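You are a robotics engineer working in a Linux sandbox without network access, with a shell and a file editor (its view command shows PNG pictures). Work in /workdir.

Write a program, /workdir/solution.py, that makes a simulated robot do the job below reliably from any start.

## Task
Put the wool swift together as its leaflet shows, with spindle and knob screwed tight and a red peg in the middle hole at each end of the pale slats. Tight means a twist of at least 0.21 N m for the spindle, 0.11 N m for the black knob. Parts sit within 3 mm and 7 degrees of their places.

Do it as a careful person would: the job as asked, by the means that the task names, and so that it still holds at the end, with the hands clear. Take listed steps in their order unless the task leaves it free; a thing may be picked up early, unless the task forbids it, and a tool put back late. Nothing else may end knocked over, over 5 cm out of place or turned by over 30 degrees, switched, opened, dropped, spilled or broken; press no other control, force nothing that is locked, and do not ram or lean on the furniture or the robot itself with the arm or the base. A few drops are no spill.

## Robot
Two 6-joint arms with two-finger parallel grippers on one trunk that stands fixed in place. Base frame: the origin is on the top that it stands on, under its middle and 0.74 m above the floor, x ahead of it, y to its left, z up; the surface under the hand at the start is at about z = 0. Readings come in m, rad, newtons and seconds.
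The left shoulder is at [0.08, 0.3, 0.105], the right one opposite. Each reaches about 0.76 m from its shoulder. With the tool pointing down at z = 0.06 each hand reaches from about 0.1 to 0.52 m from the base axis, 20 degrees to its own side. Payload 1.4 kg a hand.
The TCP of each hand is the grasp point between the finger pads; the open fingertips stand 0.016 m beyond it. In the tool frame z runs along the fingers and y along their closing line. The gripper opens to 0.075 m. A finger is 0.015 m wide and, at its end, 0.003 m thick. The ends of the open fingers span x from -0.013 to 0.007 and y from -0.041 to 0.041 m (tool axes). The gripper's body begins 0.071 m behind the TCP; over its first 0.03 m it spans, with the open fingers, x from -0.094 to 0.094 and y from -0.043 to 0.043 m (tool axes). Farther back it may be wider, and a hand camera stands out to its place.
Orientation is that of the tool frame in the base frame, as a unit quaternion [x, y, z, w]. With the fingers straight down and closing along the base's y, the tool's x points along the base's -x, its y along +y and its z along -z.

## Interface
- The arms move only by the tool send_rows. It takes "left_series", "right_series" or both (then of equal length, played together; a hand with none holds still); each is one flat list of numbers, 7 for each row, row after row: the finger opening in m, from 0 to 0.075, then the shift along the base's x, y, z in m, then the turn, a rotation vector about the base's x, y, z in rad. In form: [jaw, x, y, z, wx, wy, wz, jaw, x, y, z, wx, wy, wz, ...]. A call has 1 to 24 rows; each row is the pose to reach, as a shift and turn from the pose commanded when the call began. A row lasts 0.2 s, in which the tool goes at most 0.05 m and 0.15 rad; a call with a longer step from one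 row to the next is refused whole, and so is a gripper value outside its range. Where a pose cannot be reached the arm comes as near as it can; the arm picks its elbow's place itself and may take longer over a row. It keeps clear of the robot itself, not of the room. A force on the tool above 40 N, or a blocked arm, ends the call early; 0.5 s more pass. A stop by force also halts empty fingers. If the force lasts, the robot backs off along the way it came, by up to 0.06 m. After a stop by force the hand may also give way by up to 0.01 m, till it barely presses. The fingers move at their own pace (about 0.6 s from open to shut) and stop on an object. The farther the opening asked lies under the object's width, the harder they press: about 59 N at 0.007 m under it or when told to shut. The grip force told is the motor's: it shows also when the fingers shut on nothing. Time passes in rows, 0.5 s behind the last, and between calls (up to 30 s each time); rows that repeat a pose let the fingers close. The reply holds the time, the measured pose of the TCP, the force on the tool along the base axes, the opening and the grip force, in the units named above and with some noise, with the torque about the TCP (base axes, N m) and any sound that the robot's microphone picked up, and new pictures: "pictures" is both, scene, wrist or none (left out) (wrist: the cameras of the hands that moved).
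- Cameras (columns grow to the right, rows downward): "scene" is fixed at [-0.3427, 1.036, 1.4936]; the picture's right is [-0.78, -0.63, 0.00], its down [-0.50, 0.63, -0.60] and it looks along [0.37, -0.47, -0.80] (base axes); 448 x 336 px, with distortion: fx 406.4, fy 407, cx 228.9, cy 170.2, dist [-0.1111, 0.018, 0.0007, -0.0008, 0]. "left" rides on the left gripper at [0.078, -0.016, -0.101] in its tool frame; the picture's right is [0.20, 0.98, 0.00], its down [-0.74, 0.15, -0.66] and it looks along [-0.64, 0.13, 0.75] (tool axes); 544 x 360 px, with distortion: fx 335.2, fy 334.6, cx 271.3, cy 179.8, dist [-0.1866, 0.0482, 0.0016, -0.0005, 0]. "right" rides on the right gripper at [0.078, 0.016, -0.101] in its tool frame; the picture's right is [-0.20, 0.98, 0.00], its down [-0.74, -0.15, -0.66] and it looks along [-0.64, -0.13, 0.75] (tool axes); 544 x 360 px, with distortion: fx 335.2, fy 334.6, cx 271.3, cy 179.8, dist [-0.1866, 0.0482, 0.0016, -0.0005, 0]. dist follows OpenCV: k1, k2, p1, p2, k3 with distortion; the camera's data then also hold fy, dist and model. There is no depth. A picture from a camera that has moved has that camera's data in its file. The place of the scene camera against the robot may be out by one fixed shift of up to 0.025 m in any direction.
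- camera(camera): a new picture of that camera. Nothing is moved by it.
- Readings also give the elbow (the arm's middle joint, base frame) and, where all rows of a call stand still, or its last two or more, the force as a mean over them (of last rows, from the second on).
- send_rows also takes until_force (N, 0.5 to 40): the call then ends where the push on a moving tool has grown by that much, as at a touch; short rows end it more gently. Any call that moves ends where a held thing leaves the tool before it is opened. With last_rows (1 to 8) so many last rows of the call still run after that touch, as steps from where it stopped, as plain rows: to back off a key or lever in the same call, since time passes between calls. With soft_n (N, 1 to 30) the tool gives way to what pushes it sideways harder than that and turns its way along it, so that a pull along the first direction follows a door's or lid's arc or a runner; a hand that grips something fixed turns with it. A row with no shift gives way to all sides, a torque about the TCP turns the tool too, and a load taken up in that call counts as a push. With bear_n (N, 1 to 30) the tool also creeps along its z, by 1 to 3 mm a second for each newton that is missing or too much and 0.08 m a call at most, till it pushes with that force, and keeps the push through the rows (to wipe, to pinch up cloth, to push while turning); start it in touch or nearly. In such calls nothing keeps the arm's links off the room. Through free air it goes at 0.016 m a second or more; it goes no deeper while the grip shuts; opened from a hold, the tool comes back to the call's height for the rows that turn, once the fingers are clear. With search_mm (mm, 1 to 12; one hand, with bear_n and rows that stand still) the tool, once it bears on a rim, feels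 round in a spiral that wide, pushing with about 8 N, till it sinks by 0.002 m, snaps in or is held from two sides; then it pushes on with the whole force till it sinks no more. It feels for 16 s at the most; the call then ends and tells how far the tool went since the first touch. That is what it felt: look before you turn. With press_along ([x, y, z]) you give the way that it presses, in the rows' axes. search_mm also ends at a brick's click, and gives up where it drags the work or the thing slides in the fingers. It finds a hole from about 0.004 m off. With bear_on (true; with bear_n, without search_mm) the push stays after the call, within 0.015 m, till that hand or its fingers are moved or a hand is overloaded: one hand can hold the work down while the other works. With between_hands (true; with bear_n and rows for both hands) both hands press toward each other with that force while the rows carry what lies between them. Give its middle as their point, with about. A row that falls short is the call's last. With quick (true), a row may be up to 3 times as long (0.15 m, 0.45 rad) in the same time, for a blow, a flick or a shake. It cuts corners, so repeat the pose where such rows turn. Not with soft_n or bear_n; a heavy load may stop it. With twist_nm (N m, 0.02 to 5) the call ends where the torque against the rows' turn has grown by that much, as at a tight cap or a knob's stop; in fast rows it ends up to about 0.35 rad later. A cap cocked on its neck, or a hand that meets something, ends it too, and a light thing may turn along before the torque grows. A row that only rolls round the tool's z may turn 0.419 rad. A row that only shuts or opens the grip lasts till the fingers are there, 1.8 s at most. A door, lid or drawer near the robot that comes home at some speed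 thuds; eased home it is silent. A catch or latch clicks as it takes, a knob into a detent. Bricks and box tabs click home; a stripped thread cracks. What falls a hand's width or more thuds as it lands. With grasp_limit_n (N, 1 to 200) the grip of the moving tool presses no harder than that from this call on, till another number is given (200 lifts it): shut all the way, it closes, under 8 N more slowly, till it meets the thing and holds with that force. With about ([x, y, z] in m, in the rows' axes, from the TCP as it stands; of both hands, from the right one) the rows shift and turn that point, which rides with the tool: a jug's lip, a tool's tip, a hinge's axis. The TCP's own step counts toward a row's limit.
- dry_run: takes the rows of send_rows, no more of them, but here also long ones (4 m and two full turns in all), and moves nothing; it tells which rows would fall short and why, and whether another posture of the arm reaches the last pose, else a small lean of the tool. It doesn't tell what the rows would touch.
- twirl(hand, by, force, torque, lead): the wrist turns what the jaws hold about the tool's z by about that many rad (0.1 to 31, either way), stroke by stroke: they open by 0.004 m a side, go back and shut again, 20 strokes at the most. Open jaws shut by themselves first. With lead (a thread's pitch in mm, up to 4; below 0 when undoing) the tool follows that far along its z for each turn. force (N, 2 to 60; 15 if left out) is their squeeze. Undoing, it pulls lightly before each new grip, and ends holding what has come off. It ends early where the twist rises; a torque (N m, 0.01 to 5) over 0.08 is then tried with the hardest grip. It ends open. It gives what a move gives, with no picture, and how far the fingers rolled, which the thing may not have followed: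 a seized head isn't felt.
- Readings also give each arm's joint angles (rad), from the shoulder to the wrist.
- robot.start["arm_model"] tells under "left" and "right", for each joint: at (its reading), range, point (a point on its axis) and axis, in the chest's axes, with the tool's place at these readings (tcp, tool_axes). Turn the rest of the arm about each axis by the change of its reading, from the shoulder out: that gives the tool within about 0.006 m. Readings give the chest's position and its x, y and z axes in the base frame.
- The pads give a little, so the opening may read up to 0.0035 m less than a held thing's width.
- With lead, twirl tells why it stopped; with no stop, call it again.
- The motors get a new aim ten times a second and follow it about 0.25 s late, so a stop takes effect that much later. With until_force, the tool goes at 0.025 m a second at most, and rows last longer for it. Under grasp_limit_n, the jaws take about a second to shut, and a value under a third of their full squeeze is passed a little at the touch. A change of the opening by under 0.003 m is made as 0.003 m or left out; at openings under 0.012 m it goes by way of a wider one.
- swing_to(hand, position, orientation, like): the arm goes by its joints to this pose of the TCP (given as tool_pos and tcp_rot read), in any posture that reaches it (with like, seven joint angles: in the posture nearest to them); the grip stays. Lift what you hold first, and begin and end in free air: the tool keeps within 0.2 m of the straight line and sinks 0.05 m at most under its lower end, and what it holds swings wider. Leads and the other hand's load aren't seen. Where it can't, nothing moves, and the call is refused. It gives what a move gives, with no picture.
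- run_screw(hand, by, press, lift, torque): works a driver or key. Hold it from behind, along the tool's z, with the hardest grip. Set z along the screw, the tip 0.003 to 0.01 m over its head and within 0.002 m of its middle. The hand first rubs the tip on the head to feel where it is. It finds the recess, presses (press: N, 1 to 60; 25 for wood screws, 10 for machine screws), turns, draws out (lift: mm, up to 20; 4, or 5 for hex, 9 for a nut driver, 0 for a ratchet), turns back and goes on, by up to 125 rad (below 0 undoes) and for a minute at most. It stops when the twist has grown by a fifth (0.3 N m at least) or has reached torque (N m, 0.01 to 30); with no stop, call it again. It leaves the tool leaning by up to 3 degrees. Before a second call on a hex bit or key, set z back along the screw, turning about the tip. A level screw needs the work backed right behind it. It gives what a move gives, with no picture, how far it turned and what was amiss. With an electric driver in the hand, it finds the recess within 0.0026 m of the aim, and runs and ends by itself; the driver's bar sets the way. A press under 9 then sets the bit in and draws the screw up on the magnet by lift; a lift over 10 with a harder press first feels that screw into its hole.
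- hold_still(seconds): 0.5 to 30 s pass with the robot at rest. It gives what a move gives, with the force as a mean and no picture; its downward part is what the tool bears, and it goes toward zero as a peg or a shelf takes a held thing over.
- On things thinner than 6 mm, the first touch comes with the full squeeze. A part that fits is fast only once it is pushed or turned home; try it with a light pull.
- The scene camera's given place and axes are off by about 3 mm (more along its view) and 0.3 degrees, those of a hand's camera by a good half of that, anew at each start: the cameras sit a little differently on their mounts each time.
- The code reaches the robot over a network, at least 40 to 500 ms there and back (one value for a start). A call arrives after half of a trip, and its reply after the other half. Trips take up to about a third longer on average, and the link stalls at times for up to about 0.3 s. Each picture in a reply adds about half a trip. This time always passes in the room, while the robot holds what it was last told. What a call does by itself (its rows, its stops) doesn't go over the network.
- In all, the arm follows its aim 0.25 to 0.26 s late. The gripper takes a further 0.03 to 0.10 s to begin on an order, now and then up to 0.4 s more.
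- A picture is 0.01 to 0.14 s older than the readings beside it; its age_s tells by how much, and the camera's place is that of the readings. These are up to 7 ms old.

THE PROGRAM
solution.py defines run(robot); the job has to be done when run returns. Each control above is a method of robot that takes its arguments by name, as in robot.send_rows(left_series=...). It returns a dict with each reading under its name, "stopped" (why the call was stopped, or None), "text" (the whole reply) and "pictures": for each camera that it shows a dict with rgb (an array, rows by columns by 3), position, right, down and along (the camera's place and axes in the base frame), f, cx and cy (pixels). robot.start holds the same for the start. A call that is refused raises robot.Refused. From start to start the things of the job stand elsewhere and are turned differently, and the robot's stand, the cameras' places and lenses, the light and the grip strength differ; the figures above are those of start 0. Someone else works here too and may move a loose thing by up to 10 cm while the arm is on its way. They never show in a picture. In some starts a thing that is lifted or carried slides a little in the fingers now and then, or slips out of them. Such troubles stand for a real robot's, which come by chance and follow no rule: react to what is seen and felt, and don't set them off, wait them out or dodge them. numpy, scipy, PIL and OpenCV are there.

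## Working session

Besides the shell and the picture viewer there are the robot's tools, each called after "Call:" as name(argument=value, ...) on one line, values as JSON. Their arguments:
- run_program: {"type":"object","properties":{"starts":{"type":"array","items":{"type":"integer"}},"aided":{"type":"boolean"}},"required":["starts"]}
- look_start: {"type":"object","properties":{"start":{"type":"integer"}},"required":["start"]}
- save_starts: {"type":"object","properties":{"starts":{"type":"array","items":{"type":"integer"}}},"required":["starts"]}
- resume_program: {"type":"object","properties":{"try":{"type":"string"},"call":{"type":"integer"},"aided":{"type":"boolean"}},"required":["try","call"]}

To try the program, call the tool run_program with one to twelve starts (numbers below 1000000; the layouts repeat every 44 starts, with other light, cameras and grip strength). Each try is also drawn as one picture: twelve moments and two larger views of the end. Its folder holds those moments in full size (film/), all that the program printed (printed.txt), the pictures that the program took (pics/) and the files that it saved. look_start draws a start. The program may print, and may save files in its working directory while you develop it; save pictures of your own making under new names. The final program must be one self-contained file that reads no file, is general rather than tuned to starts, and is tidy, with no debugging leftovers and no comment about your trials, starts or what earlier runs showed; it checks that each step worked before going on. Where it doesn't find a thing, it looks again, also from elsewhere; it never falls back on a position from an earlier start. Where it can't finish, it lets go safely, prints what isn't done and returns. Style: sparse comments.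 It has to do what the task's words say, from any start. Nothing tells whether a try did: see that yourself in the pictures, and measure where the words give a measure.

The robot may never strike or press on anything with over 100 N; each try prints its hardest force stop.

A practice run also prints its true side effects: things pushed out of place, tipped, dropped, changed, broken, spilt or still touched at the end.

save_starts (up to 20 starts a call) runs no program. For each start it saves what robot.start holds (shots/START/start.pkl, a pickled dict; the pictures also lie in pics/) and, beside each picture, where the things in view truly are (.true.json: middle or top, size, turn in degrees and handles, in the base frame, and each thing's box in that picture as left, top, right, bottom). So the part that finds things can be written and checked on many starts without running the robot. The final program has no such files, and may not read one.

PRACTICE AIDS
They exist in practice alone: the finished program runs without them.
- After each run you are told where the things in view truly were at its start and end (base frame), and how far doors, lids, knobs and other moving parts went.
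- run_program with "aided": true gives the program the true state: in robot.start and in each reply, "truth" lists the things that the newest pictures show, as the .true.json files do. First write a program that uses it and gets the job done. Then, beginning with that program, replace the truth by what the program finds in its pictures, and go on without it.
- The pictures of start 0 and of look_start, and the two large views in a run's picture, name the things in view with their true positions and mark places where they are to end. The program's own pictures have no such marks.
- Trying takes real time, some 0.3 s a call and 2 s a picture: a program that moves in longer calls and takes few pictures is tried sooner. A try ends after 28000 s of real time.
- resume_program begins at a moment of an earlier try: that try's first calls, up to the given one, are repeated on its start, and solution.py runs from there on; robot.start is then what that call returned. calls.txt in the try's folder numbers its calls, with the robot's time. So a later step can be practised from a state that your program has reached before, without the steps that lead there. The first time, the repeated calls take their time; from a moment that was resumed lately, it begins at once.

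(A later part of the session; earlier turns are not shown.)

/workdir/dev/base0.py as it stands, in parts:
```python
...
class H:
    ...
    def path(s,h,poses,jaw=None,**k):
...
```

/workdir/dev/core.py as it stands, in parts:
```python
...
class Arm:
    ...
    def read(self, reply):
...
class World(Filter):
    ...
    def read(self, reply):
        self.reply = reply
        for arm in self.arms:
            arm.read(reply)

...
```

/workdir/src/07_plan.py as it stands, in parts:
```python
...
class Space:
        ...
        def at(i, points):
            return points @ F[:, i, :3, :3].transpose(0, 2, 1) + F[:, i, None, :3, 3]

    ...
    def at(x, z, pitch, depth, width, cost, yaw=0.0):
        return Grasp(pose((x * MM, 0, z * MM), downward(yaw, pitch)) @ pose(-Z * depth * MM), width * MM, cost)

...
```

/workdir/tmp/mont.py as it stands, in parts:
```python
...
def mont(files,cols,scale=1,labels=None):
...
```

```bash
cd /workdir && cat src/06_find.py src/07_plan.py
```

```text
# ---------------------------------------------------------------- finding things anew

CELL = 0.004
TABLE = np.stack(np.meshgrid(np.arange(-0.06, 0.76, CELL), np.arange(-0.72, 0.84, CELL), [0], indexing="ij"), -1)[:, :, 0]


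def stencil(points, yaw):
    """Weights that answer to a patch of this outline, seen from above, and to its surroundings."""
    corners = (points @ turn(Z * yaw).T)[:, 1::-1] / CELL
    half = np.ceil(abs(corners).max(0)).astype(int) + 4
    patch = np.zeros(2 * half[::-1] + 1, np.uint8)
    cv2.fillConvexPoly(patch, cv2.convexHull(np.round((corners + half) * 8).astype(np.int32)), 1, shift=3)
    away = cv2.distanceTransform(1 - patch, cv2.DIST_L2, 3)
    border = (away > 1.2) & (away < 4)
    return (patch / patch.sum() - border / border.sum()).astype(np.float32)


def guesses(world, shape, rest, views):
    """Places on the table where the colours suggest this shape, the likeliest first."""
    points = apply(rest, shape.edges[shape.edges[:, 13] > 0, :3])
    points = points[points[:, 2] < 0.05]
    size = np.ptp(points, axis=0)[:2]
    yaws = np.arange(0, np.pi, 0.02 / size.max()) if size.max() > 0.05 else [0]
    stencils = [(yaw, stencil(points, yaw)) for yaw in (np.arange(-2, 3) * 0.04 if shape is LEAFLET else yaws)]
    found = []
    for view in views:
        P = apply(inv(view.T), TABLE + Z * points[:, 2].mean() * (shape is not LEAFLET))
        seen = view.shows(P) & (lookup(view.open, view.pixels(P) / 4) > 0.9)
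        if not seen.any():
            continue
        crop = tuple(slice(i.min(), i.max() + 1) for i in np.nonzero(seen))
        image = ((lookup(view.colour(shape.colour), view.pixels(P[crop])) - 0.4) * seen[crop]).astype(np.float32)
        scores = np.array([cv2.filter2D(image, -1, weights, borderType=cv2.BORDER_CONSTANT) for _, weights in stencils])
        best = scores.max(0)
        i, j = np.nonzero((best == cv2.dilate(best, np.ones((9, 9)))) & (best > 0.28))
        free = ~hidden(world.hiders(view)[len(view.hand):], P[crop][i, j])
        found += [(best[a, b], view, flat(*TABLE[crop][a, b, :2], stencils[scores[:, a, b].argmax()][0]))
                  for a, b in zip(i[free], j[free])]
    return [guess[1:] for guess in sorted(found, key=lambda guess: -guess[0])]


def merit(fit):
    """How much a fit speaks for or against a thing being there."""
    if fit is None:
        return 0
    score = np.sqrt(fit.count) * (fit.support - 0.65 - 0.5 * max(0.8 - fit.tint, 0))
    return score if score > 0 else max(score, -3) * ramp(fit.share, 0.15, 0.6)


def vet(world, shape, options, views, first=None):
    """Fits the likeliest of some poses in one view and hears the others on it: its merit and pose."""
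    def fit(view, T, sd):
        A, relative = adjoint(pose(R=T[:3, :3].T)), inv(view.T) @ T
        B = adjoint(inv(relative))
        cov = A @ np.diag(np.square(sd)) @ A.T + B @ view.doubt @ B.T * (0.2 if view is first else 2)
        return match(view, shape, relative, cov, world.hiders(view), world.rng)

    T, score = options[0], 0
    if first:
        best = max((fit(first, T, (0.006, 0.006, 0.001, 0.01, 0.01, 0.12)) for T in options), key=merit)
        if merit(best) <= 0:
            return 0, None
        T, score = first.T @ best.T, merit(best)
        nearest = min(options, key=lambda option: norm(option - T))
        spot = first.T[:3, 3] + (T - first.T)[:3, 3] * (nearest - first.T)[2, 3] / (T - first.T)[2, 3]
        T = pose(spot, between(T[:3, :3] @ nearest[2, :3], Z) @ T[:3, :3])
    return score + sum(merit(fit(view, T, spread(1.5, 1.5))) for view in views if view is not first), T


def find(world, bodies, views, near=None):
    """Looks on the table for those of the bodies, all of one outline, whose place is not known."""
    missing = [body for body in bodies if not body.known]
    if not missing:
        return
    shapes, tried, verdicts = list(dict.fromkeys(body.shape for body in missing)), [], []
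    for rest in shapes[0].rests:
        turns = {SPINDLE: 12, PEG: 2}.get(shapes[0], 1)
        for view, T in guesses(world, shapes[0], rest, views):
            close = [good for spot, good in tried if norm(spot - T[:3, 3]) < 0.03]
            if any(close) or len(close) > 1 or len(tried) > 30:
                continue
            options = [T @ flat(0, 0, 2 * np.pi * k / turns) @ rest for k in range(turns)]
            results = [(*vet(world, shape, options, views, view), shape) for shape in shapes]
            verdicts += [result for result in results if result[0] > 0.8]
            tried.append((T[:3, 3], max(result[0] for result in results) > 0.8))
        tried.clear()
    world.verdicts = verdicts
    if near is not None:
        verdicts = [(score - 8 * norm(T[:2, 3] - near[:2]), T, shape) for score, T, shape in verdicts]
    for _, T, shape in sorted(verdicts, key=lambda verdict: -verdict[0]):
        body = next((body for body in missing if body.shape is shape and not body.known), None)
        if body and clearance(apply(T, shape.balls[:, :3]), world.boxes()).mean() > 0.008:
            body.reset(None, T, ON_TABLE + (body is world.spindle) * spread(5, 4))
            world.tidy(body)


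def find_stood(world, body, places, views):
    """Looks for a body in the likeliest of some holes of the block."""
    score, place = max(((vet(world, body.shape, [world.block.T @ place], views)[0], place) for place in places),
                       key=lambda entry: entry[0])
    if score > 0.8:
        body.reset(world.block, place, spread(0.6, 2))


def survey_clutter(world, views):
    """How high other things stand on the table: the space that no view sees the table through."""
    floor = TABLE[::2, ::2]
    heights = np.zeros(floor.shape[:2])
    i, j = np.indices(heights.shape).reshape(2, -1)
    for z in np.arange(CELL, 0.2, 2 * CELL):
        foreign = np.zeros(len(i))
        for view in views:
            if len(i):
                P = apply(inv(view.T), floor[i, j] + Z * z)
                u = view.pixels(P)[None]
                seen = view.shows(P) & (lookup(view.open, u / 4)[0] > 0.9)
                keep = ~seen | (lookup(view.colour("table"), u)[0] < 0.5)
                i, j, foreign, seen, P = i[keep], j[keep], foreign[keep], seen[keep], P[keep]
                foreign[seen] += ~hidden(world.hiders(view) - (0, 0, 0, 0.008), P[seen] * 2)
        i, j = i[foreign > 0], j[foreign > 0]
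        heights[i, j] = z
    return heights


def find_pegs(world, views):
    """Finds which way round the block lies, and the pegs and spindle that stand in it."""
    ways = [world.block.T @ flat(0, 0, yaw) for yaw in (0, np.pi)]
    world.block.local = max(ways, key=lambda T: sum(vet(world, PEG, [T @ hole], views)[0] for hole in BLOCK_PEGS[2:]))
    for peg, hole in zip(world.pegs, BLOCK_PEGS):
        peg.reset(world.block, hole, spread(0.4, 1))
# ---------------------------------------------------------------- planning

# Rows of balls across a finger: z, radius, the x of the rearmost, how many.
FINGER = [(14.4, 1.5, -3, 3), (8, 2, -9, 3), (0, 2.7, -16, 4), (-10, 3.8, -25, 5), (-22, 6.5, -32, 5),
          (-36, 9.5, -40, 4), (-54, 12.5, -50, 4)]
REACH = np.array([0.4, 0.4, 0.35, 0.25, 0.2, 0.17])


def hand_balls(side, gap):
    balls = [(x, s * (gap / MM / 2 + r), z, r + max(-z, 0) / 20) for s in (-1, 1)
             for z, r, back, n in FINGER for x in np.linspace(back, 6.5 - r, n)]
    balls += [(x, y, -85, 22) for x in (-77, -54, -31, -9) for y in (-30, 0, 30)]
    balls += [(-44, 0, -120, 40), (-44, 0, -165, 42), (78, -16 * side, -101, 23), (60, -12 * side, -118, 26),
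              (25, -6 * side, -120, 26)]
    return np.array(balls) * MM


class Space:
    """The obstacles for one arm."""

    def __init__(self, world, arm, but=(), extra=()):
        self.arm, self.clutter = arm, world.clutter
        other = world.arms[arm is world.arms[0]]
        self.boxes = world.boxes(but) + STAND.placed(np.eye(4)) + list(extra)
        self.neighbour = [box for shape, T in other.limbs() for box in shape.placed(T)]
        self.wall = world.leaflet.T[0, 3] + 0.195 if world.leaflet.known else 0.64

    def distance(self, P, boxes):
        low, high = P.reshape(-1, 3).min(0), P.reshape(-1, 3).max(0)
        boxes = [box for box in boxes if norm(np.clip(inv(box[0])[:3, 3], low, high) - inv(box[0])[:3, 3])
                 < norm(box[1]) + 0.08]
        d = np.minimum(clearance(P, boxes), self.wall - P[..., 0])
        if self.clutter is not None:
            cell = np.moveaxis((P - TABLE[0, 0] - Z * CELL) / (2 * CELL), -1, 0)
            d = np.minimum(d, ndimage.map_coordinates(self.clutter, cell, order=1, mode="nearest"))
        return d

    def room(self, q, balls, others=True, floor=0.0):
        """The least distance to an obstacle in each posture, for the arm and the balls at its tool."""
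        F = self.arm.stand @ frames(self.arm.side, q)

        def at(i, points):
            return points @ F[:, i, :3, :3].transpose(0, 2, 1) + F[:, i, None, :3, 3]

        hand = at(6, balls[:, :3])
        links = np.hstack([at(2, np.outer([0, -0.06, -0.12], Z)), at(3, np.outer(np.arange(5) * -0.05, X))])
        P, radii = np.hstack([hand, links]), np.r_[balls[:, 3], np.full(8, 0.048)]
        d = np.minimum(self.distance(P, self.boxes + self.neighbour * others), P[..., 2] - floor) - radii
        own = clearance((hand - F[:, 2, None, :3, 3]) @ F[:, 2, :3, :3], UPPER_ARM.placed(np.eye(4)))
        return np.minimum(d.min(1), (own - balls[:, 3]).min(1))

    def route(self, goal, balls, rng):
        """Postures that lead to the goal in straight joint moves, as wide of things as its ends allow."""
        ends = np.array([self.arm.posture, goal])
        tight = self.room(ends, balls) - 0.002

        def free(q):
            away = norm((q[:, None] - ends) * REACH, axis=2)
            return self.room(q, balls) >= np.minimum((tight + 0.25 * np.maximum(away - 0.01, 0)).min(1), margin)

        def joined(a, b):
            q = np.linspace(a, b, 3 + int(norm((a - b) * REACH) / 0.008))
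            return free(q[2::5]).all() and free(q).all()

        def length(*path):
            return norm(np.diff(path, axis=0) * REACH, axis=1).sum()

        for margin, scatter in ((0.022, 0.15), (0.014, 0.3), (0.006, 0.5)):
            if joined(*ends):
                return list(ends)
            n = 400
            via = ends[0] + np.clip(rng.uniform(-0.4, 1.4, (n, 1)), 0, 1) * (ends[1] - ends[0])
            via += rng.normal(0, scatter, (n, 6)) * rng.uniform(0, 1, (n, 1))
            via += rng.uniform(0, 1, (n, 1)) * rng.uniform((0, -0.7, -0.4, 0, 0, 0), (0, 0, 0.2, 0.5, 0, 0), (n, 6))
            via = via[self.arm.leeway(via) > 0.06]
            firsts, lasts = [], []
            for q in sorted(via[free(via)], key=lambda q: length(ends[0], q, ends[1]))[::2][:70]:
                firsts += [q] * bool(joined(ends[0], q))
                lasts += [q] * bool(joined(q, ends[1]))
                if firsts and lasts and firsts[-1] is lasts[-1]:
                    return [ends[0], q, ends[1]]
            paths = sorted(([ends[0], a, b, ends[1]] for a in firsts for b in lasts), key=lambda path: length(*path))
            for path in paths[:60]:
                if joined(path[1], path[2]):
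                    return path
        raise Trouble("there is no free way for the %s arm" % self.arm.name)


Grasp = namedtuple("Grasp", "tool width cost")
Hold = namedtuple("Hold", "cost arm grasp pick place gap")


def grasps(shape):
    """Tool poses in a part's axes, with the width between the fingers and a cost."""
    def at(x, z, pitch, depth, width, cost, yaw=0.0):
        return Grasp(pose((x * MM, 0, z * MM), downward(yaw, pitch)) @ pose(-Z * depth * MM), width * MM, cost)

    if shape is DISC:
        return [at(0, z, pitch, 12, 40, 2 * abs(pitch - 0.1)) for pitch, z in
                ((0, 5.8), (0.2, 6.3), (0.4, 6.8), (0.6, 7), (0.8, 7), (-0.25, 6.8))]
    if shape is KNOB:
        return [at(0, 19, pitch, 8, 32, 2 * abs(pitch)) for pitch in (0, 0.2, 0.4, 0.6, 0.8, -0.3, -0.8, 1.57, -1.57)]
    if shape is SPINDLE:
        return [at(0, z, pitch, depth, width, cost + 0.5 * abs(pitch - 0.3))
                for z, depth, width, cost in ((28, 6, 32, 0), (58, 7, 10, 1))
                for pitch in np.r_[-3, -2.5, -2, -1.57, -1.2, -1, -0.85, -0.7, -0.5, 0, 0.3, 0.5, 0.7, 0.85, 1, 1.2, 1.57, 2]]
    if shape is PEG:
        return [at(0, z, pitch, depth, 16, abs(z - 60) / 40 + abs(pitch - 0.8) + depth / 10)
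                for z, depth in ((50, 0), (65, 0), (80, 0), (60, 11))
                for pitch in (0, 0.3, 0.55, 0.8, 1.0, 1.25, 1.57, -0.8, -1.57)]
    return [at(-x, 9, pitch, 2 - 4 * (pitch > 0.3), 34, cost + 1.5 * abs(pitch - 0.1))
            for x, cost in ((33, 0), (55, 0.6), (80, 2), (0, 0.5), (-45, 1.5))
            for pitch in (0, 0.2, 0.4, 0.6, -0.25)]


def spins(shape, T):
    """The poses that a part cannot be told from T in; a lying one keeps a level y among them."""
    if not len(shape.flanks):
        return np.array([T, T @ flat(0, 0, np.pi)])
    return np.array([T @ flat(0, 0, np.arctan2(T[2, 1], T[2, 0]) + a) for a in np.arange(24) * np.pi / 12])


BACK = 0.045


def rate(space, body, T, lift):
    """For each grasp of a part at the pose T: the cost, tool pose and jaw opening of the best way to take it."""
    arm, options = space.arm, grasps(body.shape)
    tools = spins(body.shape, T)[None] @ np.array([grasp.tool for grasp in options])[:, None]
    q = arm.solve(np.array([tools, tools @ pose(-Z * BACK / 2), tools @ pose(-Z * BACK),
                            raised(tools, lift / 2), raised(tools, lift)]))
    leeways = arm.leeway(q).min(0)
    strain = 3 * ramp(leeways, 0.3, 0.05) + 0.15 * q[0, ..., 5] ** 2 + 0.8 * q[0, ..., 4] ** 2
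    strain += 12 * np.maximum(norm(tools[..., :2, 3] - foot(arm.side)[:2], axis=-1) - 0.45, 0)
    costs, gaps = np.full(leeways.shape, np.inf), np.zeros(leeways.shape)
    widths = np.array([grasp.width for grasp in options])
    near = copy.copy(space)
    near.boxes = space.boxes + body.shape.placed(T)
    for width, (spare, cost) in itertools.product(set(widths), ((0.02, 0), (0.011, 0.8))):
        i, j = np.nonzero((leeways > 0.05) & (widths == width)[:, None] & (costs > strain + cost + 0.5))
        if len(i):
            balls = hand_balls(arm.side, width + spare)
            room = near.room(q[:3, i, j].reshape(-1, 6), balls, False, -0.004).reshape(3, -1)
            lifted = space.room(q[3:, i, j].reshape(-1, 6), balls, False, -0.004).reshape(2, -1)
            room = np.minimum(room.min(0), lifted.min(0))
            low = (balls[:, :3] @ tools[i, j, 2, :3].T + tools[i, j, 2, 3] - balls[:, 3:]).min(0)
            total = np.where((room > 0.0012) & (low > 0.0008), strain[i, j] + cost + 4 * ramp(room, 0.005, 0), np.inf)
            gaps[i, j] = np.where(total < costs[i, j], width + spare, gaps[i, j])
            costs[i, j] = np.minimum(total, costs[i, j])
    best, each = costs.argmin(1), np.arange(len(options))
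    return costs[each, best], tools[each, best], gaps[each, best]


def holds(space, body, picks, places):
    """The ways for one arm to take a part from one rated pose to another, the best first."""
    found = [Hold(picks[0][i] + places[0][i] + grasp.cost, space.arm, grasp, picks[1][i], places[1][i], picks[2][i])
             for i, grasp in enumerate(grasps(body.shape))]
    return sorted((hold for hold in found if np.isfinite(hold.cost)), key=lambda hold: hold.cost)
```

```bash
cd /workdir && cat src/08_motion.py src/09_skills.py dev/harness.py dev/x1.py dev/tools.py tmp/p1.py tmp/d1.py tmp/lay.py mk.py
```

```text
# ---------------------------------------------------------------- moving

class Stopped(Trouble):
    """A move ended before its goal."""


class Driver:
    """Sends the arms along paths of true postures, leading each joint by what its friction holds back."""

    SAG = np.array([0, 10.5, 3.5, 0, 0, 0]) * MM
    DRAG = np.array([7, 10.5, 11.5, 10.5, 10.5, 10.5]) * MM

    def __init__(self, robot, world):
        self.robot, self.world = robot, world
        for arm in world.arms:
            arm.aim, arm.way, arm.jaw = arm.q - self.SAG, np.zeros(6), 0.075
            arm.drag = self.DRAG.copy()

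    def call(self, name, **options):
        try:
            reply = getattr(self.robot, name)(**options)
        except self.robot.Refused as refusal:
            raise Trouble("the robot refused a move: %s" % refusal) from None
        self.world.read(reply)
        return reply

    def look(self, arm):
        picture = self.robot.camera(camera=arm.name)["pictures"][arm.name]
        return self.world.develop(arm, picture)

    def aims(self, arm, postures):
        """The commands that take the joints through some postures, and the ways they then went last."""
        aims, way, last = [], arm.way, arm.q
        for posture in postures:
            q = posture - arm.bend(posture - arm.posture + arm.q)
            moved = abs(q - last) > 0.0006
            way, last = np.where(moved, np.sign(q - last), way), np.where(moved, q, last)
            aims.append(np.clip(last - self.SAG + arm.drag * way, LOW + 0.002, HIGH - 0.002))
        return aims, way

    def send(self, aims, **options):
        """Plays rows of commanded postures, for one arm or both; returns the reply and whether all ran."""
        for first in range(0, max(map(len, aims.values())), 24):
            series = {}
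            for arm, rows in aims.items():
                start, rows = forward(arm.side, arm.aim), rows[first:first + 24]
                series[arm.name + "_series"] = [
                    float(v) for T in forward(arm.side, np.array(rows))
                    for v in (arm.jaw, *(T - start)[:3, 3], *rotvec(T[:3, :3] @ start[:3, :3].T))]
                arm.aim = rows[-1]
            reply = self.call("send_rows", **series, **options)
            if reply["stopped"] or "out of reach" in reply["text"]:
                for arm in aims:
                    self.relax(arm)
                return reply, False
        return reply, True

    def relax(self, arm):
        """Takes the command to be where the arm rests, when it is not known."""
        arm.aim, arm.way = arm.q - self.SAG, np.zeros(6)

    def follow(self, paths, **options):
        """Moves through the air along rows of postures and learns from where the joints come to rest."""
        plans = {arm: self.aims(arm, path) for arm, path in paths.items()}
        before = {arm: arm.q for arm in paths}
        reply, done = self.send({arm: plan[0] for arm, plan in plans.items()}, **options)
        if not done:
            raise Stopped(reply["stopped"] or "a pose was out of reach")
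        for arm, (aims, way) in plans.items():
            miss = arm.q - (aims[-1] + self.SAG - arm.drag * way)
            went = np.ptp(np.vstack([aims, before[arm]]), axis=0) > 0.03
            reversed_ = went & (way * arm.way < 0) & (abs(arm.q - before[arm]).max() < 0.3)
            arm.drag = np.clip(arm.drag - 0.15 * miss * way * reversed_, 0.003, 0.03)
            arm.aim, arm.way, arm.miss = arm.aim + miss * np.where(abs(miss) > 0.006, 0.9, 0.6), way, miss
        return reply

    def paced(self, sides, corners, speed=1.0):
        """Rows along straight joint moves, easing in and out of each, for one or more arms at once."""
        rows = []
        for a, b in zip(corners, corners[1:]):
            steps = 0
            for side, q0, q1 in zip(sides, a, b):
                T = forward(side, np.linspace(q0, q1, 9))
                turns = norm(rotvec(T[1:, :3, :3] @ T[:-1, :3, :3].transpose(0, 2, 1)), axis=1)
                steps = max(steps, 8 * norm(np.diff(T[:, :3, 3], axis=0), axis=1).max() / 0.038, 8 * turns.max() / 0.115)
            n = int(steps / speed) + 2
            pace = np.minimum(np.minimum(np.arange(n) + 1, n - np.arange(n)) / 2, 1)
            rows += [np.add(a, t * np.subtract(b, a)) for t in np.cumsum(pace) / pace.sum()]
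        return np.array(rows).transpose(1, 0, 2)

    def swing(self, goals):
        arms = list(goals)
        rows = self.paced([arm.side for arm in arms], [[arm.posture for arm in arms], list(goals.values())])
        self.follow(dict(zip(arms, rows)))

    def balls(self, arm):
        balls = hand_balls(arm.side, arm.gap if arm.load else max(arm.gap, arm.jaw))
        if arm.load:
            held = arm.load.shape.balls
            balls = np.vstack([balls, np.c_[apply(arm.load.local, held[:, :3]), held[:, 3]]])
        return balls

    def posture(self, arm, T):
        q = arm.solve(T)
        if np.min(arm.leeway(q)) < 0:
            raise Trouble("the %s hand cannot reach that far" % arm.name)
        return q

    def travel(self, arm, goal):
        """Goes round the obstacles to a posture."""
        corners = Space(self.world, arm, [arm.load]).route(goal, self.balls(arm), self.world.rng)
        self.follow({arm: self.paced([arm.side], [[q] for q in corners], 0.8 if arm.load else 1)[0]})

    def straight(self, arm, T, step):
        shift, spin = (T - arm.T)[:3, 3], rotvec(T[:3, :3] @ arm.T[:3, :3].T)
        n = int(max(norm(shift) / step, norm(spin) / step / 4)) + 1
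        return self.posture(arm, np.array([pose(arm.T[:3, 3] + shift * t, turn(spin * t) @ arm.T[:3, :3])
                                           for t in np.arange(1, n + 1) / n]))

    def line(self, arm, T, step=0.012, **options):
        return self.follow({arm: self.straight(arm, T, step)}, **options)

    def jaws(self, arm, opening, **options):
        arm.jaw = float(np.clip(opening, 0, 0.075))
        reply = self.send({arm: [arm.aim]}, **options)[0]
        return reply
# ---------------------------------------------------------------- skills

def lookout(arm, way, azimuth):
    """A high posture in which the hand camera looks down; azimuth counts outward, in degrees."""
    return np.array([azimuth * DEG * arm.side, -0.35, 0.05, -0.1, -0.6 * way * arm.side, 1.57 * way * arm.side])


def rest_posture(arm):
    return np.array([70 * DEG * arm.side, -0.35, 0.05, -0.1, 0, 0])


class Worker:
    """Looks for parts, picks them up and puts them down."""

    def __init__(self, robot):
        self.world = World(robot.start)
        self.driver = Driver(robot, self.world)

    def note(self, *words):
        pass

    def look(self, arm):
        self.view = self.driver.look(arm)
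        return self.world.observe(self.view)

    def survey(self):
        world, driver = self.world, self.driver
        for arm in world.arms:
            world.gauge(world.develop(arm, driver.robot.start["pictures"][arm.name]))
        driver.swing({arm: arm.solve(pose(arm.T[:3, 3] + Z * 0.035, downward(0, 0.12))) for arm in world.arms})
        driver.swing({arm: np.array([0, 0, 0, -0.15, 0, 0]) for arm in world.arms})
        views = []
        for stations in zip([(-1, 20), (-1, -15), (1, 50), (1, 20), (1, -12), (1, -40)],
                            [(-1, -15), (-1, 20), (1, -40), (1, -12), (1, 20), (1, 65)]):
            for arm in world.arms:
                arm.jaw = 0.004
            driver.swing({arm: lookout(arm, *station) for arm, station in zip(world.arms, stations)})
            views += [driver.look(arm) for arm in world.arms]
        last = world.reply
        for view in views[:2]:
            world.gauge(view)
        for bodies in ([world.leaflet], [world.block], [world.lower, world.upper], [world.base, world.cross]):
            find(world, bodies, views)
        if world.block.known:
            find_pegs(world, views)
        for step in (world.observe, world.situate):
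            for view in views:
                world.read(view.reply)
                step(view)
        world.read(last)
        if world.block.known:
            find_stood(world, world.spindle, [BLOCK_SPINDLE], views)
        for bodies in ([world.spindle], world.discs, [world.knob]):
            find(world, bodies, views)
        world.heights = survey_clutter(world, views)
        world.tidy()
        return views

    def park(self, arm):
        if abs(arm.posture - rest_posture(arm)).max() > 0.2:
            self.driver.travel(arm, rest_posture(arm))

    def other(self, arm):
        return self.world.arms[arm is self.world.arms[0]]

    def ways(self, body, T, lift, target, drop):
        """All direct ways to take a part from T to the target."""
        found = []
        for arm in self.world.arms:
            space = Space(self.world, arm, [body])
            picks = rate(space, body, T, lift)
            if np.isfinite(picks[0]).any():
                found += holds(space, body, picks, rate(space, body, target, drop))
        return sorted(found, key=lambda hold: hold.cost)

    def settle(self, arm, goal, limits, tries=3):
        """Moves the hand straight to a pose, and again while it is off by more than the limits along the base."""
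        for _ in range(tries):
            self.driver.line(arm, goal())
            self.note("settle", (arm.T - goal())[:3, 3] * 1000)
            if (abs(arm.T - goal())[:3, 3] < limits).all():
                break

    def pick(self, body, hold, lift):
        world, driver, arm = self.world, self.driver, hold.arm
        grasp = inv(body.T) @ hold.pick
        self.park(self.other(arm))
        arm.jaw = hold.gap
        driver.travel(arm, driver.posture(arm, body.T @ grasp @ pose(-Z * BACK)))
        if body not in self.look(arm):
            raise Trouble("the %s is not where it was" % body.name)
        driver.line(arm, body.T @ grasp @ pose(-Z * 0.006))
        self.look(arm)
        self.settle(arm, lambda: body.T @ grasp, np.array([1.5, 1.5, 0.7]) * MM)
        driver.jaws(arm, 0)
        self.note("grip", arm.gap, arm.grip, hold.grasp.width)
        if abs(arm.gap - hold.grasp.width + 0.001) > 0.004:
            raise Trouble("the fingers missed the %s" % body.name)
        self.take(arm, body)
        driver.line(arm, raised(arm.T, lift))
        self.look(arm)

    def take(self, arm, body):
        """Books a part as held: the fingers have centred it and turned it flat to their pads."""
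        body.attach(arm)
        R, centre = body.local[:3, :3], apply(inv(body.local), (0, 0, 0.005))
        if len(body.shape.flanks):
            R, centre = between(R[:, 2], unit(R[:, 2] * (1, 0, 1))) @ R, centre * (0, 0, 1)
        else:
            R, centre = between(R[:, 1], Y * np.sign(R[1, 1])) @ R, centre * (1, 0, 1)
        body.local = pose(apply(body.local, centre) * (1, 0, 1) - R @ centre, R)
        body.loosen(np.r_[0.7 * MM, 0.4 * MM, 0.5 * MM, DEG, 2 * DEG, DEG], arm.T)
        arm.load = body
import pickle, time, os, traceback, sys
np.set_printoptions(precision=2, suppress=True, linewidth=170)
class Logged:
    def __init__(s, robot, n=0):
        s.robot, s.start, s.Refused, s.n = robot, robot.start, robot.Refused, n
        s.log = [('start', {}, s.strip(robot.start))]; s.f = open('dbg.txt', 'w', buffering=1); s.t = robot.start.get('time_s', 0)
    def strip(s, r): return {k: ({c: {a: b for a, b in p.items() if a != 'rgb'} for c, p in v.items()} if k == 'pictures' else v) for k, v in r.items()}
    def __getattr__(s, name):
        def call(**k):
            r = getattr(s.robot, name)(**k); s.n += 1; s.log.append((name, k, s.strip(r))); s.t = r.get('time_s', s.t)
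            extra = [l for l in r.get('text', '').split('\n') if l and not l.startswith(('left_', 'right_', 'chest', 'time_s', 'left joints allow', 'right joints allow', 'truth', 'picture'))]
            if name != 'camera' and (extra or r['stopped']): s.say('  <', name, r['stopped'], ' | '.join(extra)[:500])
            return r
        return call
    def say(s, *a): print(f'{s.n:3d} {s.t:5.0f}', *[round(x, 4) if isinstance(x, float) else x for x in a], file=s.f)
R = None
Worker.note = lambda self, *a: R.say(*a)
_observe = World.observe
def observe(self, view):
    seen = _observe(self, view); observe.n += 1
    R.say(f'v{observe.n}', view.arm.name[0], ' '.join(f"{'' if b in seen else '!'}{b.name[:3]}:{f.count},{f.support:.2f},{f.tint:.1f},{f.surprise:.0f}" for b, f in view.fits.items() if f and (b not in seen or f.surprise > 12 or f.T[2, 3] < 0.21)))
    im = cv2.resize((255 * (np.clip(view.image, 0, 255) / 255) ** 0.8).astype(np.uint8)[..., ::-1].copy(), None, fx=2, fy=2, interpolation=cv2.INTER_CUBIC)
    for f in view.fits.values():
        if f:
            for u, w in zip(f.u, f.hits): cv2.circle(im, tuple(np.round(((u + .5) * 2 - .5) * 8).astype(int)), 7, (0, 255, 0) if w > .5 else (0, 0, 255), -1, cv2.LINE_AA, 3)
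    cv2.imwrite(f'v{observe.n:03d}.jpg', im, [cv2.IMWRITE_JPEG_QUALITY, 85])
    R.fits.append((R.n, view.arm.name, view.T, view.arm.q.copy(), view.arm.play.copy(), view.arm.T, [(b.name, b in seen, f.T, f.information) for b, f in view.fits.items() if f]))
    return seen
observe.n = 0
World.observe = observe
SHAPES = {k: v for k, v in globals().items() if isinstance(v, Shape)}
def plain(o):
    if isinstance(o, Shape): return ('shape', next(k for k, v in SHAPES.items() if v is o))
    if o is R: return ('robot', '')
    if isinstance(o, (View, Sighting)): return ('none', '')
    if isinstance(o, type) and o.__name__ in globals() and globals()[o.__name__] is o and o.__module__ == Shape.__module__: return ('class', o.__name__)
def checkpoint(job, tag):
    class P(pickle.Pickler):
        def persistent_id(s, o): return plain(o)
    with open(f'ck_{tag}.pkl', 'wb') as f: P(f).dump((R.n, job))
    R.say('CHECKPOINT', tag, R.n)
def restore(path):
    class U(pickle.Unpickler):
        def persistent_load(s, p): return {'shape': SHAPES, 'class': globals(), 'robot': {'': R}, 'none': {'': None}}[p[0]][p[1]]
    n, job = U(open(path, 'rb')).load()
    if R: R.n = n
    return job
def where(job):
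    R.say(' '.join(f"{b.name[:3]}{(b.T[:3, 3] * 1000).round().astype(int).tolist()}" for b in job.world.bodies()).replace(', ', ','))
def run(robot):
    global R
    R = Logged(robot); R.fits = []; t0 = time.time()
    try: main(R)
    except Exception:
        R.say(traceback.format_exc()); print(traceback.format_exc()[-400:])
    finally:
        pickle.dump(R.log, open('log.pkl', 'wb')); pickle.dump(R.fits, open('fits.pkl', 'wb'))
        R.say('real', round(time.time() - t0), 'cpu', round(time.process_time()))
def rel(a,b): 
    e=untwist(inv(b)@a); return np.r_[e[:3]*1000,e[3:]/DEG]
def main(robot):
    job=Worker(robot); w=job.world; d=job.driver
    job.survey(); where(job); checkpoint(job,'survey')
    site=flat(0.235,0.0,0.75)
    hold=job.ways(w.base,w.base.T,0.04,site,0.04)[0]; R.say(hold.arm.name,hold.cost,hold.gap,rel(hold.grasp.tool,np.eye(4)))
    arm=hold.arm
    job.pick(w.base,hold,0.04); R.say('in hand',rel(inv(w.base.local),hold.grasp.tool))
    T=hold.place@inv(hold.grasp.tool); T=min(spins(BASE,site),key=lambda S:norm(S@inv(w.base.local)-hold.place))
    d.travel(arm,d.posture(arm,raised(T,0.04)@inv(w.base.local))); job.look(arm)
    for z in (0.004,0.001,-0.001,-0.003,-0.005):
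        d.line(arm,raised(T,z)@inv(w.base.local)); R.say('down',z,rel(w.base.T,T),arm.force,arm.miss*1000)
    job.look(arm); R.say(rel(w.base.T,T))
    d.line(arm,raised(T,0.0)@inv(w.base.local))
    d.jaws(arm,0.055); w.base.attach(None); arm.load=None; w.base.loosen(spread(1,1)); job.look(arm); R.say(rel(w.base.T,T))
    d.line(arm,arm.T@pose(-Z*BACK)); job.look(arm); R.say(rel(w.base.T,T)); where(job)
    checkpoint(job,'base')
import sys,glob,json,pickle,time
sys.path[:0]=['/workdir/dev','/workdir/tmp']
from core import *
from mont import mont
np.set_printoptions(precision=3,suppress=True,linewidth=170)
def load(run):
    """log with rgb put back"""
    L=pickle.load(open(run+'/log.pkl','rb'))
    files={c:sorted(glob.glob(f'{run}/pics/*_{c}.png')) for c in ('left','right','scene')}
    for n,k,r in L:
        for c,p in r.get('pictures',{}).items():
            f=files[c].pop(0); p['file']=f
            if 'rgb' not in p: p['rgb']=cv2.imread(f)[...,::-1].copy()
    return L
def draw(view,fits,scale=2,gamma=0.8):
    im=cv2.resize((255*(np.clip(view.image,0,255)/255)**gamma).astype(np.uint8)[...,::-1].copy(),None,fx=scale,fy=scale,interpolation=cv2.INTER_CUBIC)
    for f in fits:
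        if f is None: continue
        for u,w in zip(f.u,getattr(f,'hits',np.zeros(len(f.u)))): cv2.circle(im,tuple(np.round(((u+.5)*scale-.5)*8).astype(int)),5,(0,255,0) if w>.5 else (0,0,255),-1,cv2.LINE_AA,3)
    return im
def qof(r,h):
    s=SIDES[h]; j=np.array(r[h+'_joint angles'])
    return (j[[0,1,3,4,5,6]]-np.pi/2*np.array([0,0,1,1,1,0]))*(-s,1,1,1,s,s)
from d1 import *
w,V=survey('runs/010_start3',3,False); w.heights=w.clutter; w.tidy()
job=Worker.__new__(Worker); job.world=w
t=time.time(); H=job.ways(w.base,w.base.T,0.04,flat(0.235,0,0.75),0.04); print(time.time()-t,[(h.arm.name,round(h.cost,2),h.gap) for h in H[:5]])
h=H[0]; t=time.time(); print(Space(w,h.arm).route(h.arm.solve(h.pick@pose(-Z*BACK)),hand_balls(h.arm.side,0.05),w.rng),time.time()-t)
cv2.imwrite('tmp/a.png',cv2.resize((w.heights[::-1,::-1]*1200).astype(np.uint8),None,fx=4,fy=4,interpolation=0))
import sys; sys.path.insert(0,'/workdir/dev')
from tools import *
import os; os.chdir('/workdir')
from lay import things
NM={'base slat':'threaded base slat','cross slat':'dark cross slat','lower pale slat':'pale swift slat','upper pale slat':'pale swift slat','spindle':'spindle','knob':'black knob','disc':'bearing disc','peg':'red peg','block':'peg block','leaflet':'wool swift leaflet'}
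def errs(w,s):
    T=things(s); o=[]
    for b in w.nodes:
        if not isinstance(b,Body) or not b.shape: continue
        if not b.known: o.append(b.name[:3]+':MISSING'); continue
        c=apply(b.T,(0,0,0.044) if b is w.spindle else (0.097*np.cos(.468),0,0.097*np.sin(.468)) if b is w.leaflet else (0,0,0))
        m=[t for t in T if t['name']==NM[b.name] and not (b is w.lower and t['tilt']) and not(b is w.upper and not t['tilt'])]
        e=min([norm(c[:2]-t['centre'][:2]) for t in m],default=np.nan)
        o.append(f"{b.name[:3]}:{e*1000:.0f}")
    return ' '.join(o)
def survey(run,s,verbose=True):
    L=load(run); w=World(L[0][2]); V=[]; t0=time.time()
    for n,k,r in L:
        if 'left_tool_pos' in r: w.read(r)
        for a in w.arms:
            if a.name in r['pictures']:
                v=w.develop(a,r['pictures'][a.name])
                if len(V)<4: w.gauge(v)
                V.append(v)
    V=V[2:]
    def rep(bs):
        t=time.time(); w.verdicts=[]; find(w,bs,V)
        if verbose: print('  ',bs[0].name,f'{time.time()-t:.1f}s',[(round(float(sc),1),(T[:2,3]*1000).astype(int).tolist(),int(sh is bs[0].shape)) for sc,T,sh in w.verdicts])
    for bs in ([w.leaflet],[w.block],[w.lower,w.upper],[w.base,w.cross]): rep(bs)
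    if w.block.known:
        for p,T in zip(w.pegs,BLOCK_PEGS): p.reset(w.block,T,spread(0.3,0.5))
    for v in V: w.read(v.reply); v.seen=w.observe(v)
    for v in V: w.read(v.reply); w.situate(v)
    for bs in (w.discs,[w.knob],[w.spindle]): rep(bs)
    t=time.time(); w.clutter=survey_clutter(w,V)
    print(s,f'{t-t0:.0f}+{time.time()-t:.1f}s',errs(w,s))
    return w,V
if __name__=='__main__':
  for s in sys.argv[1:]:
    w,V=survey(f'runs/010_start{s}',int(s))
    cv2.imwrite('tmp/a.png',mont([draw(v,v.fits.values(),1) for v in V[:9]],3))
import json,glob,os
def things(s):
    T={}
    for c in ('scene','left','right'):
        for t in json.load(open(f'shots/{s}/pics/000_{c}.true.json'))['things']:
            T[(t['name'],tuple(t['centre']))]=t
    return list(T.values())
if __name__=='__main__':
    names=set()
    for s in sorted(int(x) for x in os.listdir('shots')):
        T=things(s)
        names|={(t['name'],tuple(t['size'])) for t in T}
        o=f'{s:2d} '
        for nm,ab in (('threaded base slat','B'),('dark cross slat','X'),('pale swift slat','P'),('spindle','S'),('bearing disc','D'),('black knob','K')):
            for t in T:
                if t['name']==nm:
                    c=t['centre']; o+=f" {ab}({c[0]*1000:.0f},{c[1]*1000:.0f}"+(f",{c[2]*1000:.0f}" if ab in 'S' else '')+(f" y{t['yaw']:.0f}" if ab in 'BXPS' else '')+(f" t{t['tilt']}" if t['tilt'] else '')+")"
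        p=[t['centre'] for t in T if t['name']=='red peg']
        if p: o+=f" pegs{len(p)}({sum(a[0] for a in p)/len(p)*1000:.0f},{sum(a[1] for a in p)/len(p)*1000:.0f})"
        print(o)
    for n in sorted(names): print(n)
#!/usr/bin/env python3
import glob,sys
parts=[open(f).read().strip('\n') for f in sorted(glob.glob('/workdir/src/*.py'))]
core='\n\n\n'.join(parts)+'\n'
open('/workdir/dev/core.py','w').write(core)
if len(sys.argv)>1:
    extra='' if sys.argv[1]=='final' else ''.join('\n\n'+open(f).read() for f in sys.argv[1:])
    open('/workdir/solution.py','w').write(core+extra)
```

```bash
cd /workdir && python - <<'E'
p='src/07_plan.py'; s=open(p).read()
s=s.replace("at(-x, 9, pitch, 2 - 4 * (pitch > 0.3), 34,","at(-x, 9, pitch, 9.5 + 5 * abs(pitch), 34,")
open(p,'w').write(s)
E
./mk.py && cd tmp && time python p1.py
```

```text
3 12+0.3s bas:1 cro:3 low:4 upp:4 spi:3 kno:5 dis:0 dis:4 peg:3 peg:2 peg:3 peg:3 blo:2 lea:4
0.05713176727294922 [('right', np.float64(0.17), np.float64(0.054000000000000006)), ('right', np.float64(0.49), np.float64(0.054000000000000006)), ('left', np.float64(0.76), np.float64(0.054000000000000006)), ('right', np.float64(0.77), np.float64(0.054000000000000006)), ('right', np.float64(0.82), np.float64(0.054000000000000006))]
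[array([-1.651, -0.354,  0.07 , -0.192,  0.597, -1.536]), array([-0.102,  0.234, -0.222, -0.344,  0.185, -0.707]), array([ 0.776,  0.646, -0.361, -0.485, -0.047, -0.245])] 0.10911917686462402
real	0m13.400s
user	0m22.093s
sys	0m0.200s
```

```bash
cd /workdir && ./mk.py dev/harness.py dev/x1.py && grep -n "^3 \|^ 3 " <(python tmp/lay.py)
```

```text
4: 3  B(387,28 y30) X(335,175 y177 t180) P(381,313 y178) P(283,413 y-167 t180) S(297,-280,16 y-179 t90) D(352,-452) D(498,-130) K(216,-306) pegs4(438,-292)
```

Call:
run_program(starts=[3])

```text
start 3: the program ran to its end; ended at 88 s after 44 calls; force stops 0; side effects: none; picture: runs/011_start3/film.png
truly, at the start (base frame, m): threaded base slat middle [0.387, 0.028, 0.009], turned 30.0 degrees; dark cross slat middle [0.335, 0.175, 0.009], turned 177.0 degrees; pale swift slat middle [0.381, 0.313, 0.009], turned 178.0 degrees; pale swift slat middle [0.283, 0.413, 0.009], turned -167.0 degrees; red peg middle [0.411, -0.261, 0.065], turned 90.0 degrees; red peg middle [0.468, -0.262, 0.065], turned 88.0 degrees; red peg middle [0.409, -0.321, 0.065], turned 88.0 degrees; red peg middle [0.466, -0.322, 0.065], turned 88.0 degrees; bearing disc middle [0.352, -0.452, 0.005], turned -68.0 degrees; bearing disc middle [0.498, -0.13, 0.005], turned 100.0 degrees; spindle middle [0.297, -0.28, 0.016], turned -179.0 degrees; black knob middle [0.216, -0.306, 0.014], turned 119.0 degrees; peg block middle [0.409, -0.291, 0.013], turned -92.0 degrees; wool swift leaflet middle [0.643, -0.016, 0.133], turned -88.0 degrees; turned column middle [0.463, -0.62, 0.04], turned 90.0 degrees
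truly, at the end (base frame, m): threaded base slat middle [0.234, 0.001, 0.009], turned 43.0 degrees; dark cross slat middle [0.335, 0.175, 0.009], turned 177.0 degrees; pale swift slat middle [0.381, 0.313, 0.009], turned 178.0 degrees; pale swift slat middle [0.283, 0.413, 0.009], turned -167.0 degrees; red peg middle [0.411, -0.261, 0.065], turned 90.0 degrees; red peg middle [0.468, -0.262, 0.065], turned 88.0 degrees; red peg middle [0.409, -0.321, 0.065], turned 88.0 degrees; red peg middle [0.466, -0.322, 0.065], turned 88.0 degrees; bearing disc middle [0.352, -0.452, 0.005], turned -68.0 degrees; bearing disc middle [0.498, -0.13, 0.005], turned 100.0 degrees; spindle middle [0.297, -0.28, 0.016], turned -179.0 degrees; black knob middle [0.216, -0.306, 0.014], turned 119.0 degrees; peg block middle [0.409, -0.291, 0.013], turned -92.0 degrees; wool swift leaflet middle [0.643, -0.016, 0.133], turned -88.0 degrees; red tape gun middle [0.347, 0.744, 0.029], turned 10.0 degrees
```

```bash
cd /workdir && cat runs/011_start3/dbg.txt | cut -c1-260; ls runs/011_start3
```

```text
 21    34 v1 l 
 21    34 v2 r 
 21    34 v3 l low:402,0.92,1.0,14 !cro:50,0.50,0.9,0
 21    34 v4 r 
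 21    34 v5 l 
 21    34 v6 r low:414,0.99,1.0,15 cro:355,0.96,0.8,15
 21    34 v7 l 
 21    34 v8 r 
 21    34 v9 l lea:68,0.93,1.0,12
 21    34 v10 r 
 21    34 v11 l 
 21    34 v12 r 
 21    34 bas[388,27,0] cro[336,174,0] low[383,312,0] upp[286,414,0] spi[296,-237,16] kno[216,-309,0] dis[495,-132,0] dis[352,-456,0] peg[410,-323,10] peg[411,-263,10] peg[467,-324,10] peg[468,-264,10] blo[409,-293,0] lea[551,-21,0]
 21    34 CHECKPOINT survey 21
 21    34 right 0.1721 0.054 [-35.09   0.    19.29   0.   168.54   0.  ]
 25    63 v13 r bas:204,0.94,1.0,1 cro:139,0.98,0.9,20 lea:32,0.72,1.0,13
 27    66 v14 r bas:211,0.92,1.0,23 cro:78,0.96,0.8,3 !lea:22,0.18,0.2,0
 28    68 settle [1.35 0.38 0.43]
 29    70 grip 0.0337 55.9 0.034
 31    71 v15 r bas:141,0.95,0.9,3 cro:128,0.95,0.8,25
 31    71 in hand [-0.64 -0.09  0.29  0.44 -0.04 -0.04]
 33    75 v16 r bas:129,0.97,0.9,1 !lea:18,0.50,0.4,0
 34    77 down 0.004 [-3.08  0.81  7.81  0.26  0.09  0.16] [-0.4  0.4  0.2] [  2.15 -13.96   3.27  12.15   4.36   0.38]
 35    78 down 0.001 [ 0.65 -0.21  1.66  0.22 -0.51 -0.07] [-0.3  1.2  2.6] [ -3.59  -6.92   8.12 -10.33   1.75   0.07]
 36    79 down -0.001 [ 0.42  0.99  1.55  0.09 -0.25  0.02] [-2.3 -4.6 -0.1] [ 4.2  -5.57 -2.85  2.27  0.18 -2.16]
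 37    80 down -0.003 [ 0.82 -0.67  0.93 -0.04 -0.15 -0.04] [-1.2 -1.4  7.3] [-3.88 -5.85 -8.84 12.16 -1.1   0.43]
 38    82 down -0.005 [ 0.12  1.    0.82  0.15 -0.05 -0.01] [-0.3 -2.6 10.5] [  3.26  -9.08 -13.24  20.65   1.56  -0.83]
 39    82 v17 r bas:130,0.94,1.0,0 !cro:75,0.98,0.2,2
 39    82 [ 0.33  0.47  0.97  0.03 -0.04 -0.14]
 42    85 v18 r bas:183,0.96,0.9,12 !cro:64,0.98,0.2,3
 42    85 [ 2.04 -0.31  0.17 -0.59  0.27 -0.25]
 44    87 v19 r bas:205,0.97,1.0,4
 44    87 [ 0.77 -0.61 -0.22 -0.63  0.25 -0.09]
 44    87 bas[236,0,0] cro[336,174,0] low[383,312,0] upp[286,414,0] spi[296,-237,16] kno[216,-309,0] dis[496,-131,0] dis[352,-456,0] peg[410,-323,10] peg[411,-263,10] peg[467,-325,10] peg[468,-264,10] blo[409,-293,0] lea[552,-21,0]
 44    87 CHECKPOINT base 44
 44    87 real 123 cpu 19
calls.txt
ck_base.pkl
ck_survey.pkl
dbg.txt
film
film.png
fits.pkl
log.pkl
pics
printed.txt
solution.py
v001.jpg
v002.jpg
v003.jpg
v004.jpg
v005.jpg
v006.jpg
v007.jpg
v008.jpg
v009.jpg
v010.jpg
v011.jpg
v012.jpg
v013.jpg
v014.jpg
v015.jpg
v016.jpg
v017.jpg
v018.jpg
v019.jpg
```

```bash
cd /workdir && cat tmp/mont.py; python - <<'E'
import sys; sys.path.insert(0,'tmp')
import cv2; from mont import mont
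cv2.imwrite('tmp/a.png',mont([cv2.imread(f'runs/011_start3/v{n:03d}.jpg') for n in (13,14,15,17)],2))
E
```

```text
import sys,cv2,numpy as np
def mont(files,cols,scale=1,labels=None):
    ims=[cv2.imread(f) if isinstance(f,str) else f for f in files]
    ims=[cv2.resize(i,None,fx=scale,fy=scale,interpolation=cv2.INTER_CUBIC) if scale!=1 else i.copy() for i in ims]
    h=max(i.shape[0] for i in ims); w=max(i.shape[1] for i in ims)
    rows=(len(ims)+cols-1)//cols
    M=np.zeros((rows*h,cols*w,3),np.uint8)
    for k,i in enumerate(ims):
        l=labels[k] if labels else (files[k][-22:] if isinstance(files[k],str) else str(k))
        cv2.putText(i,l,(3,14),0,0.45,(0,255,255),1)
        M[k//cols*h:k//cols*h+i.shape[0],k%cols*w:k%cols*w+i.shape[1]]=i
    return M
if __name__=='__main__':
    cv2.imwrite(sys.argv[1],mont(sys.argv[4:],int(sys.argv[2]),float(sys.argv[3])))
```

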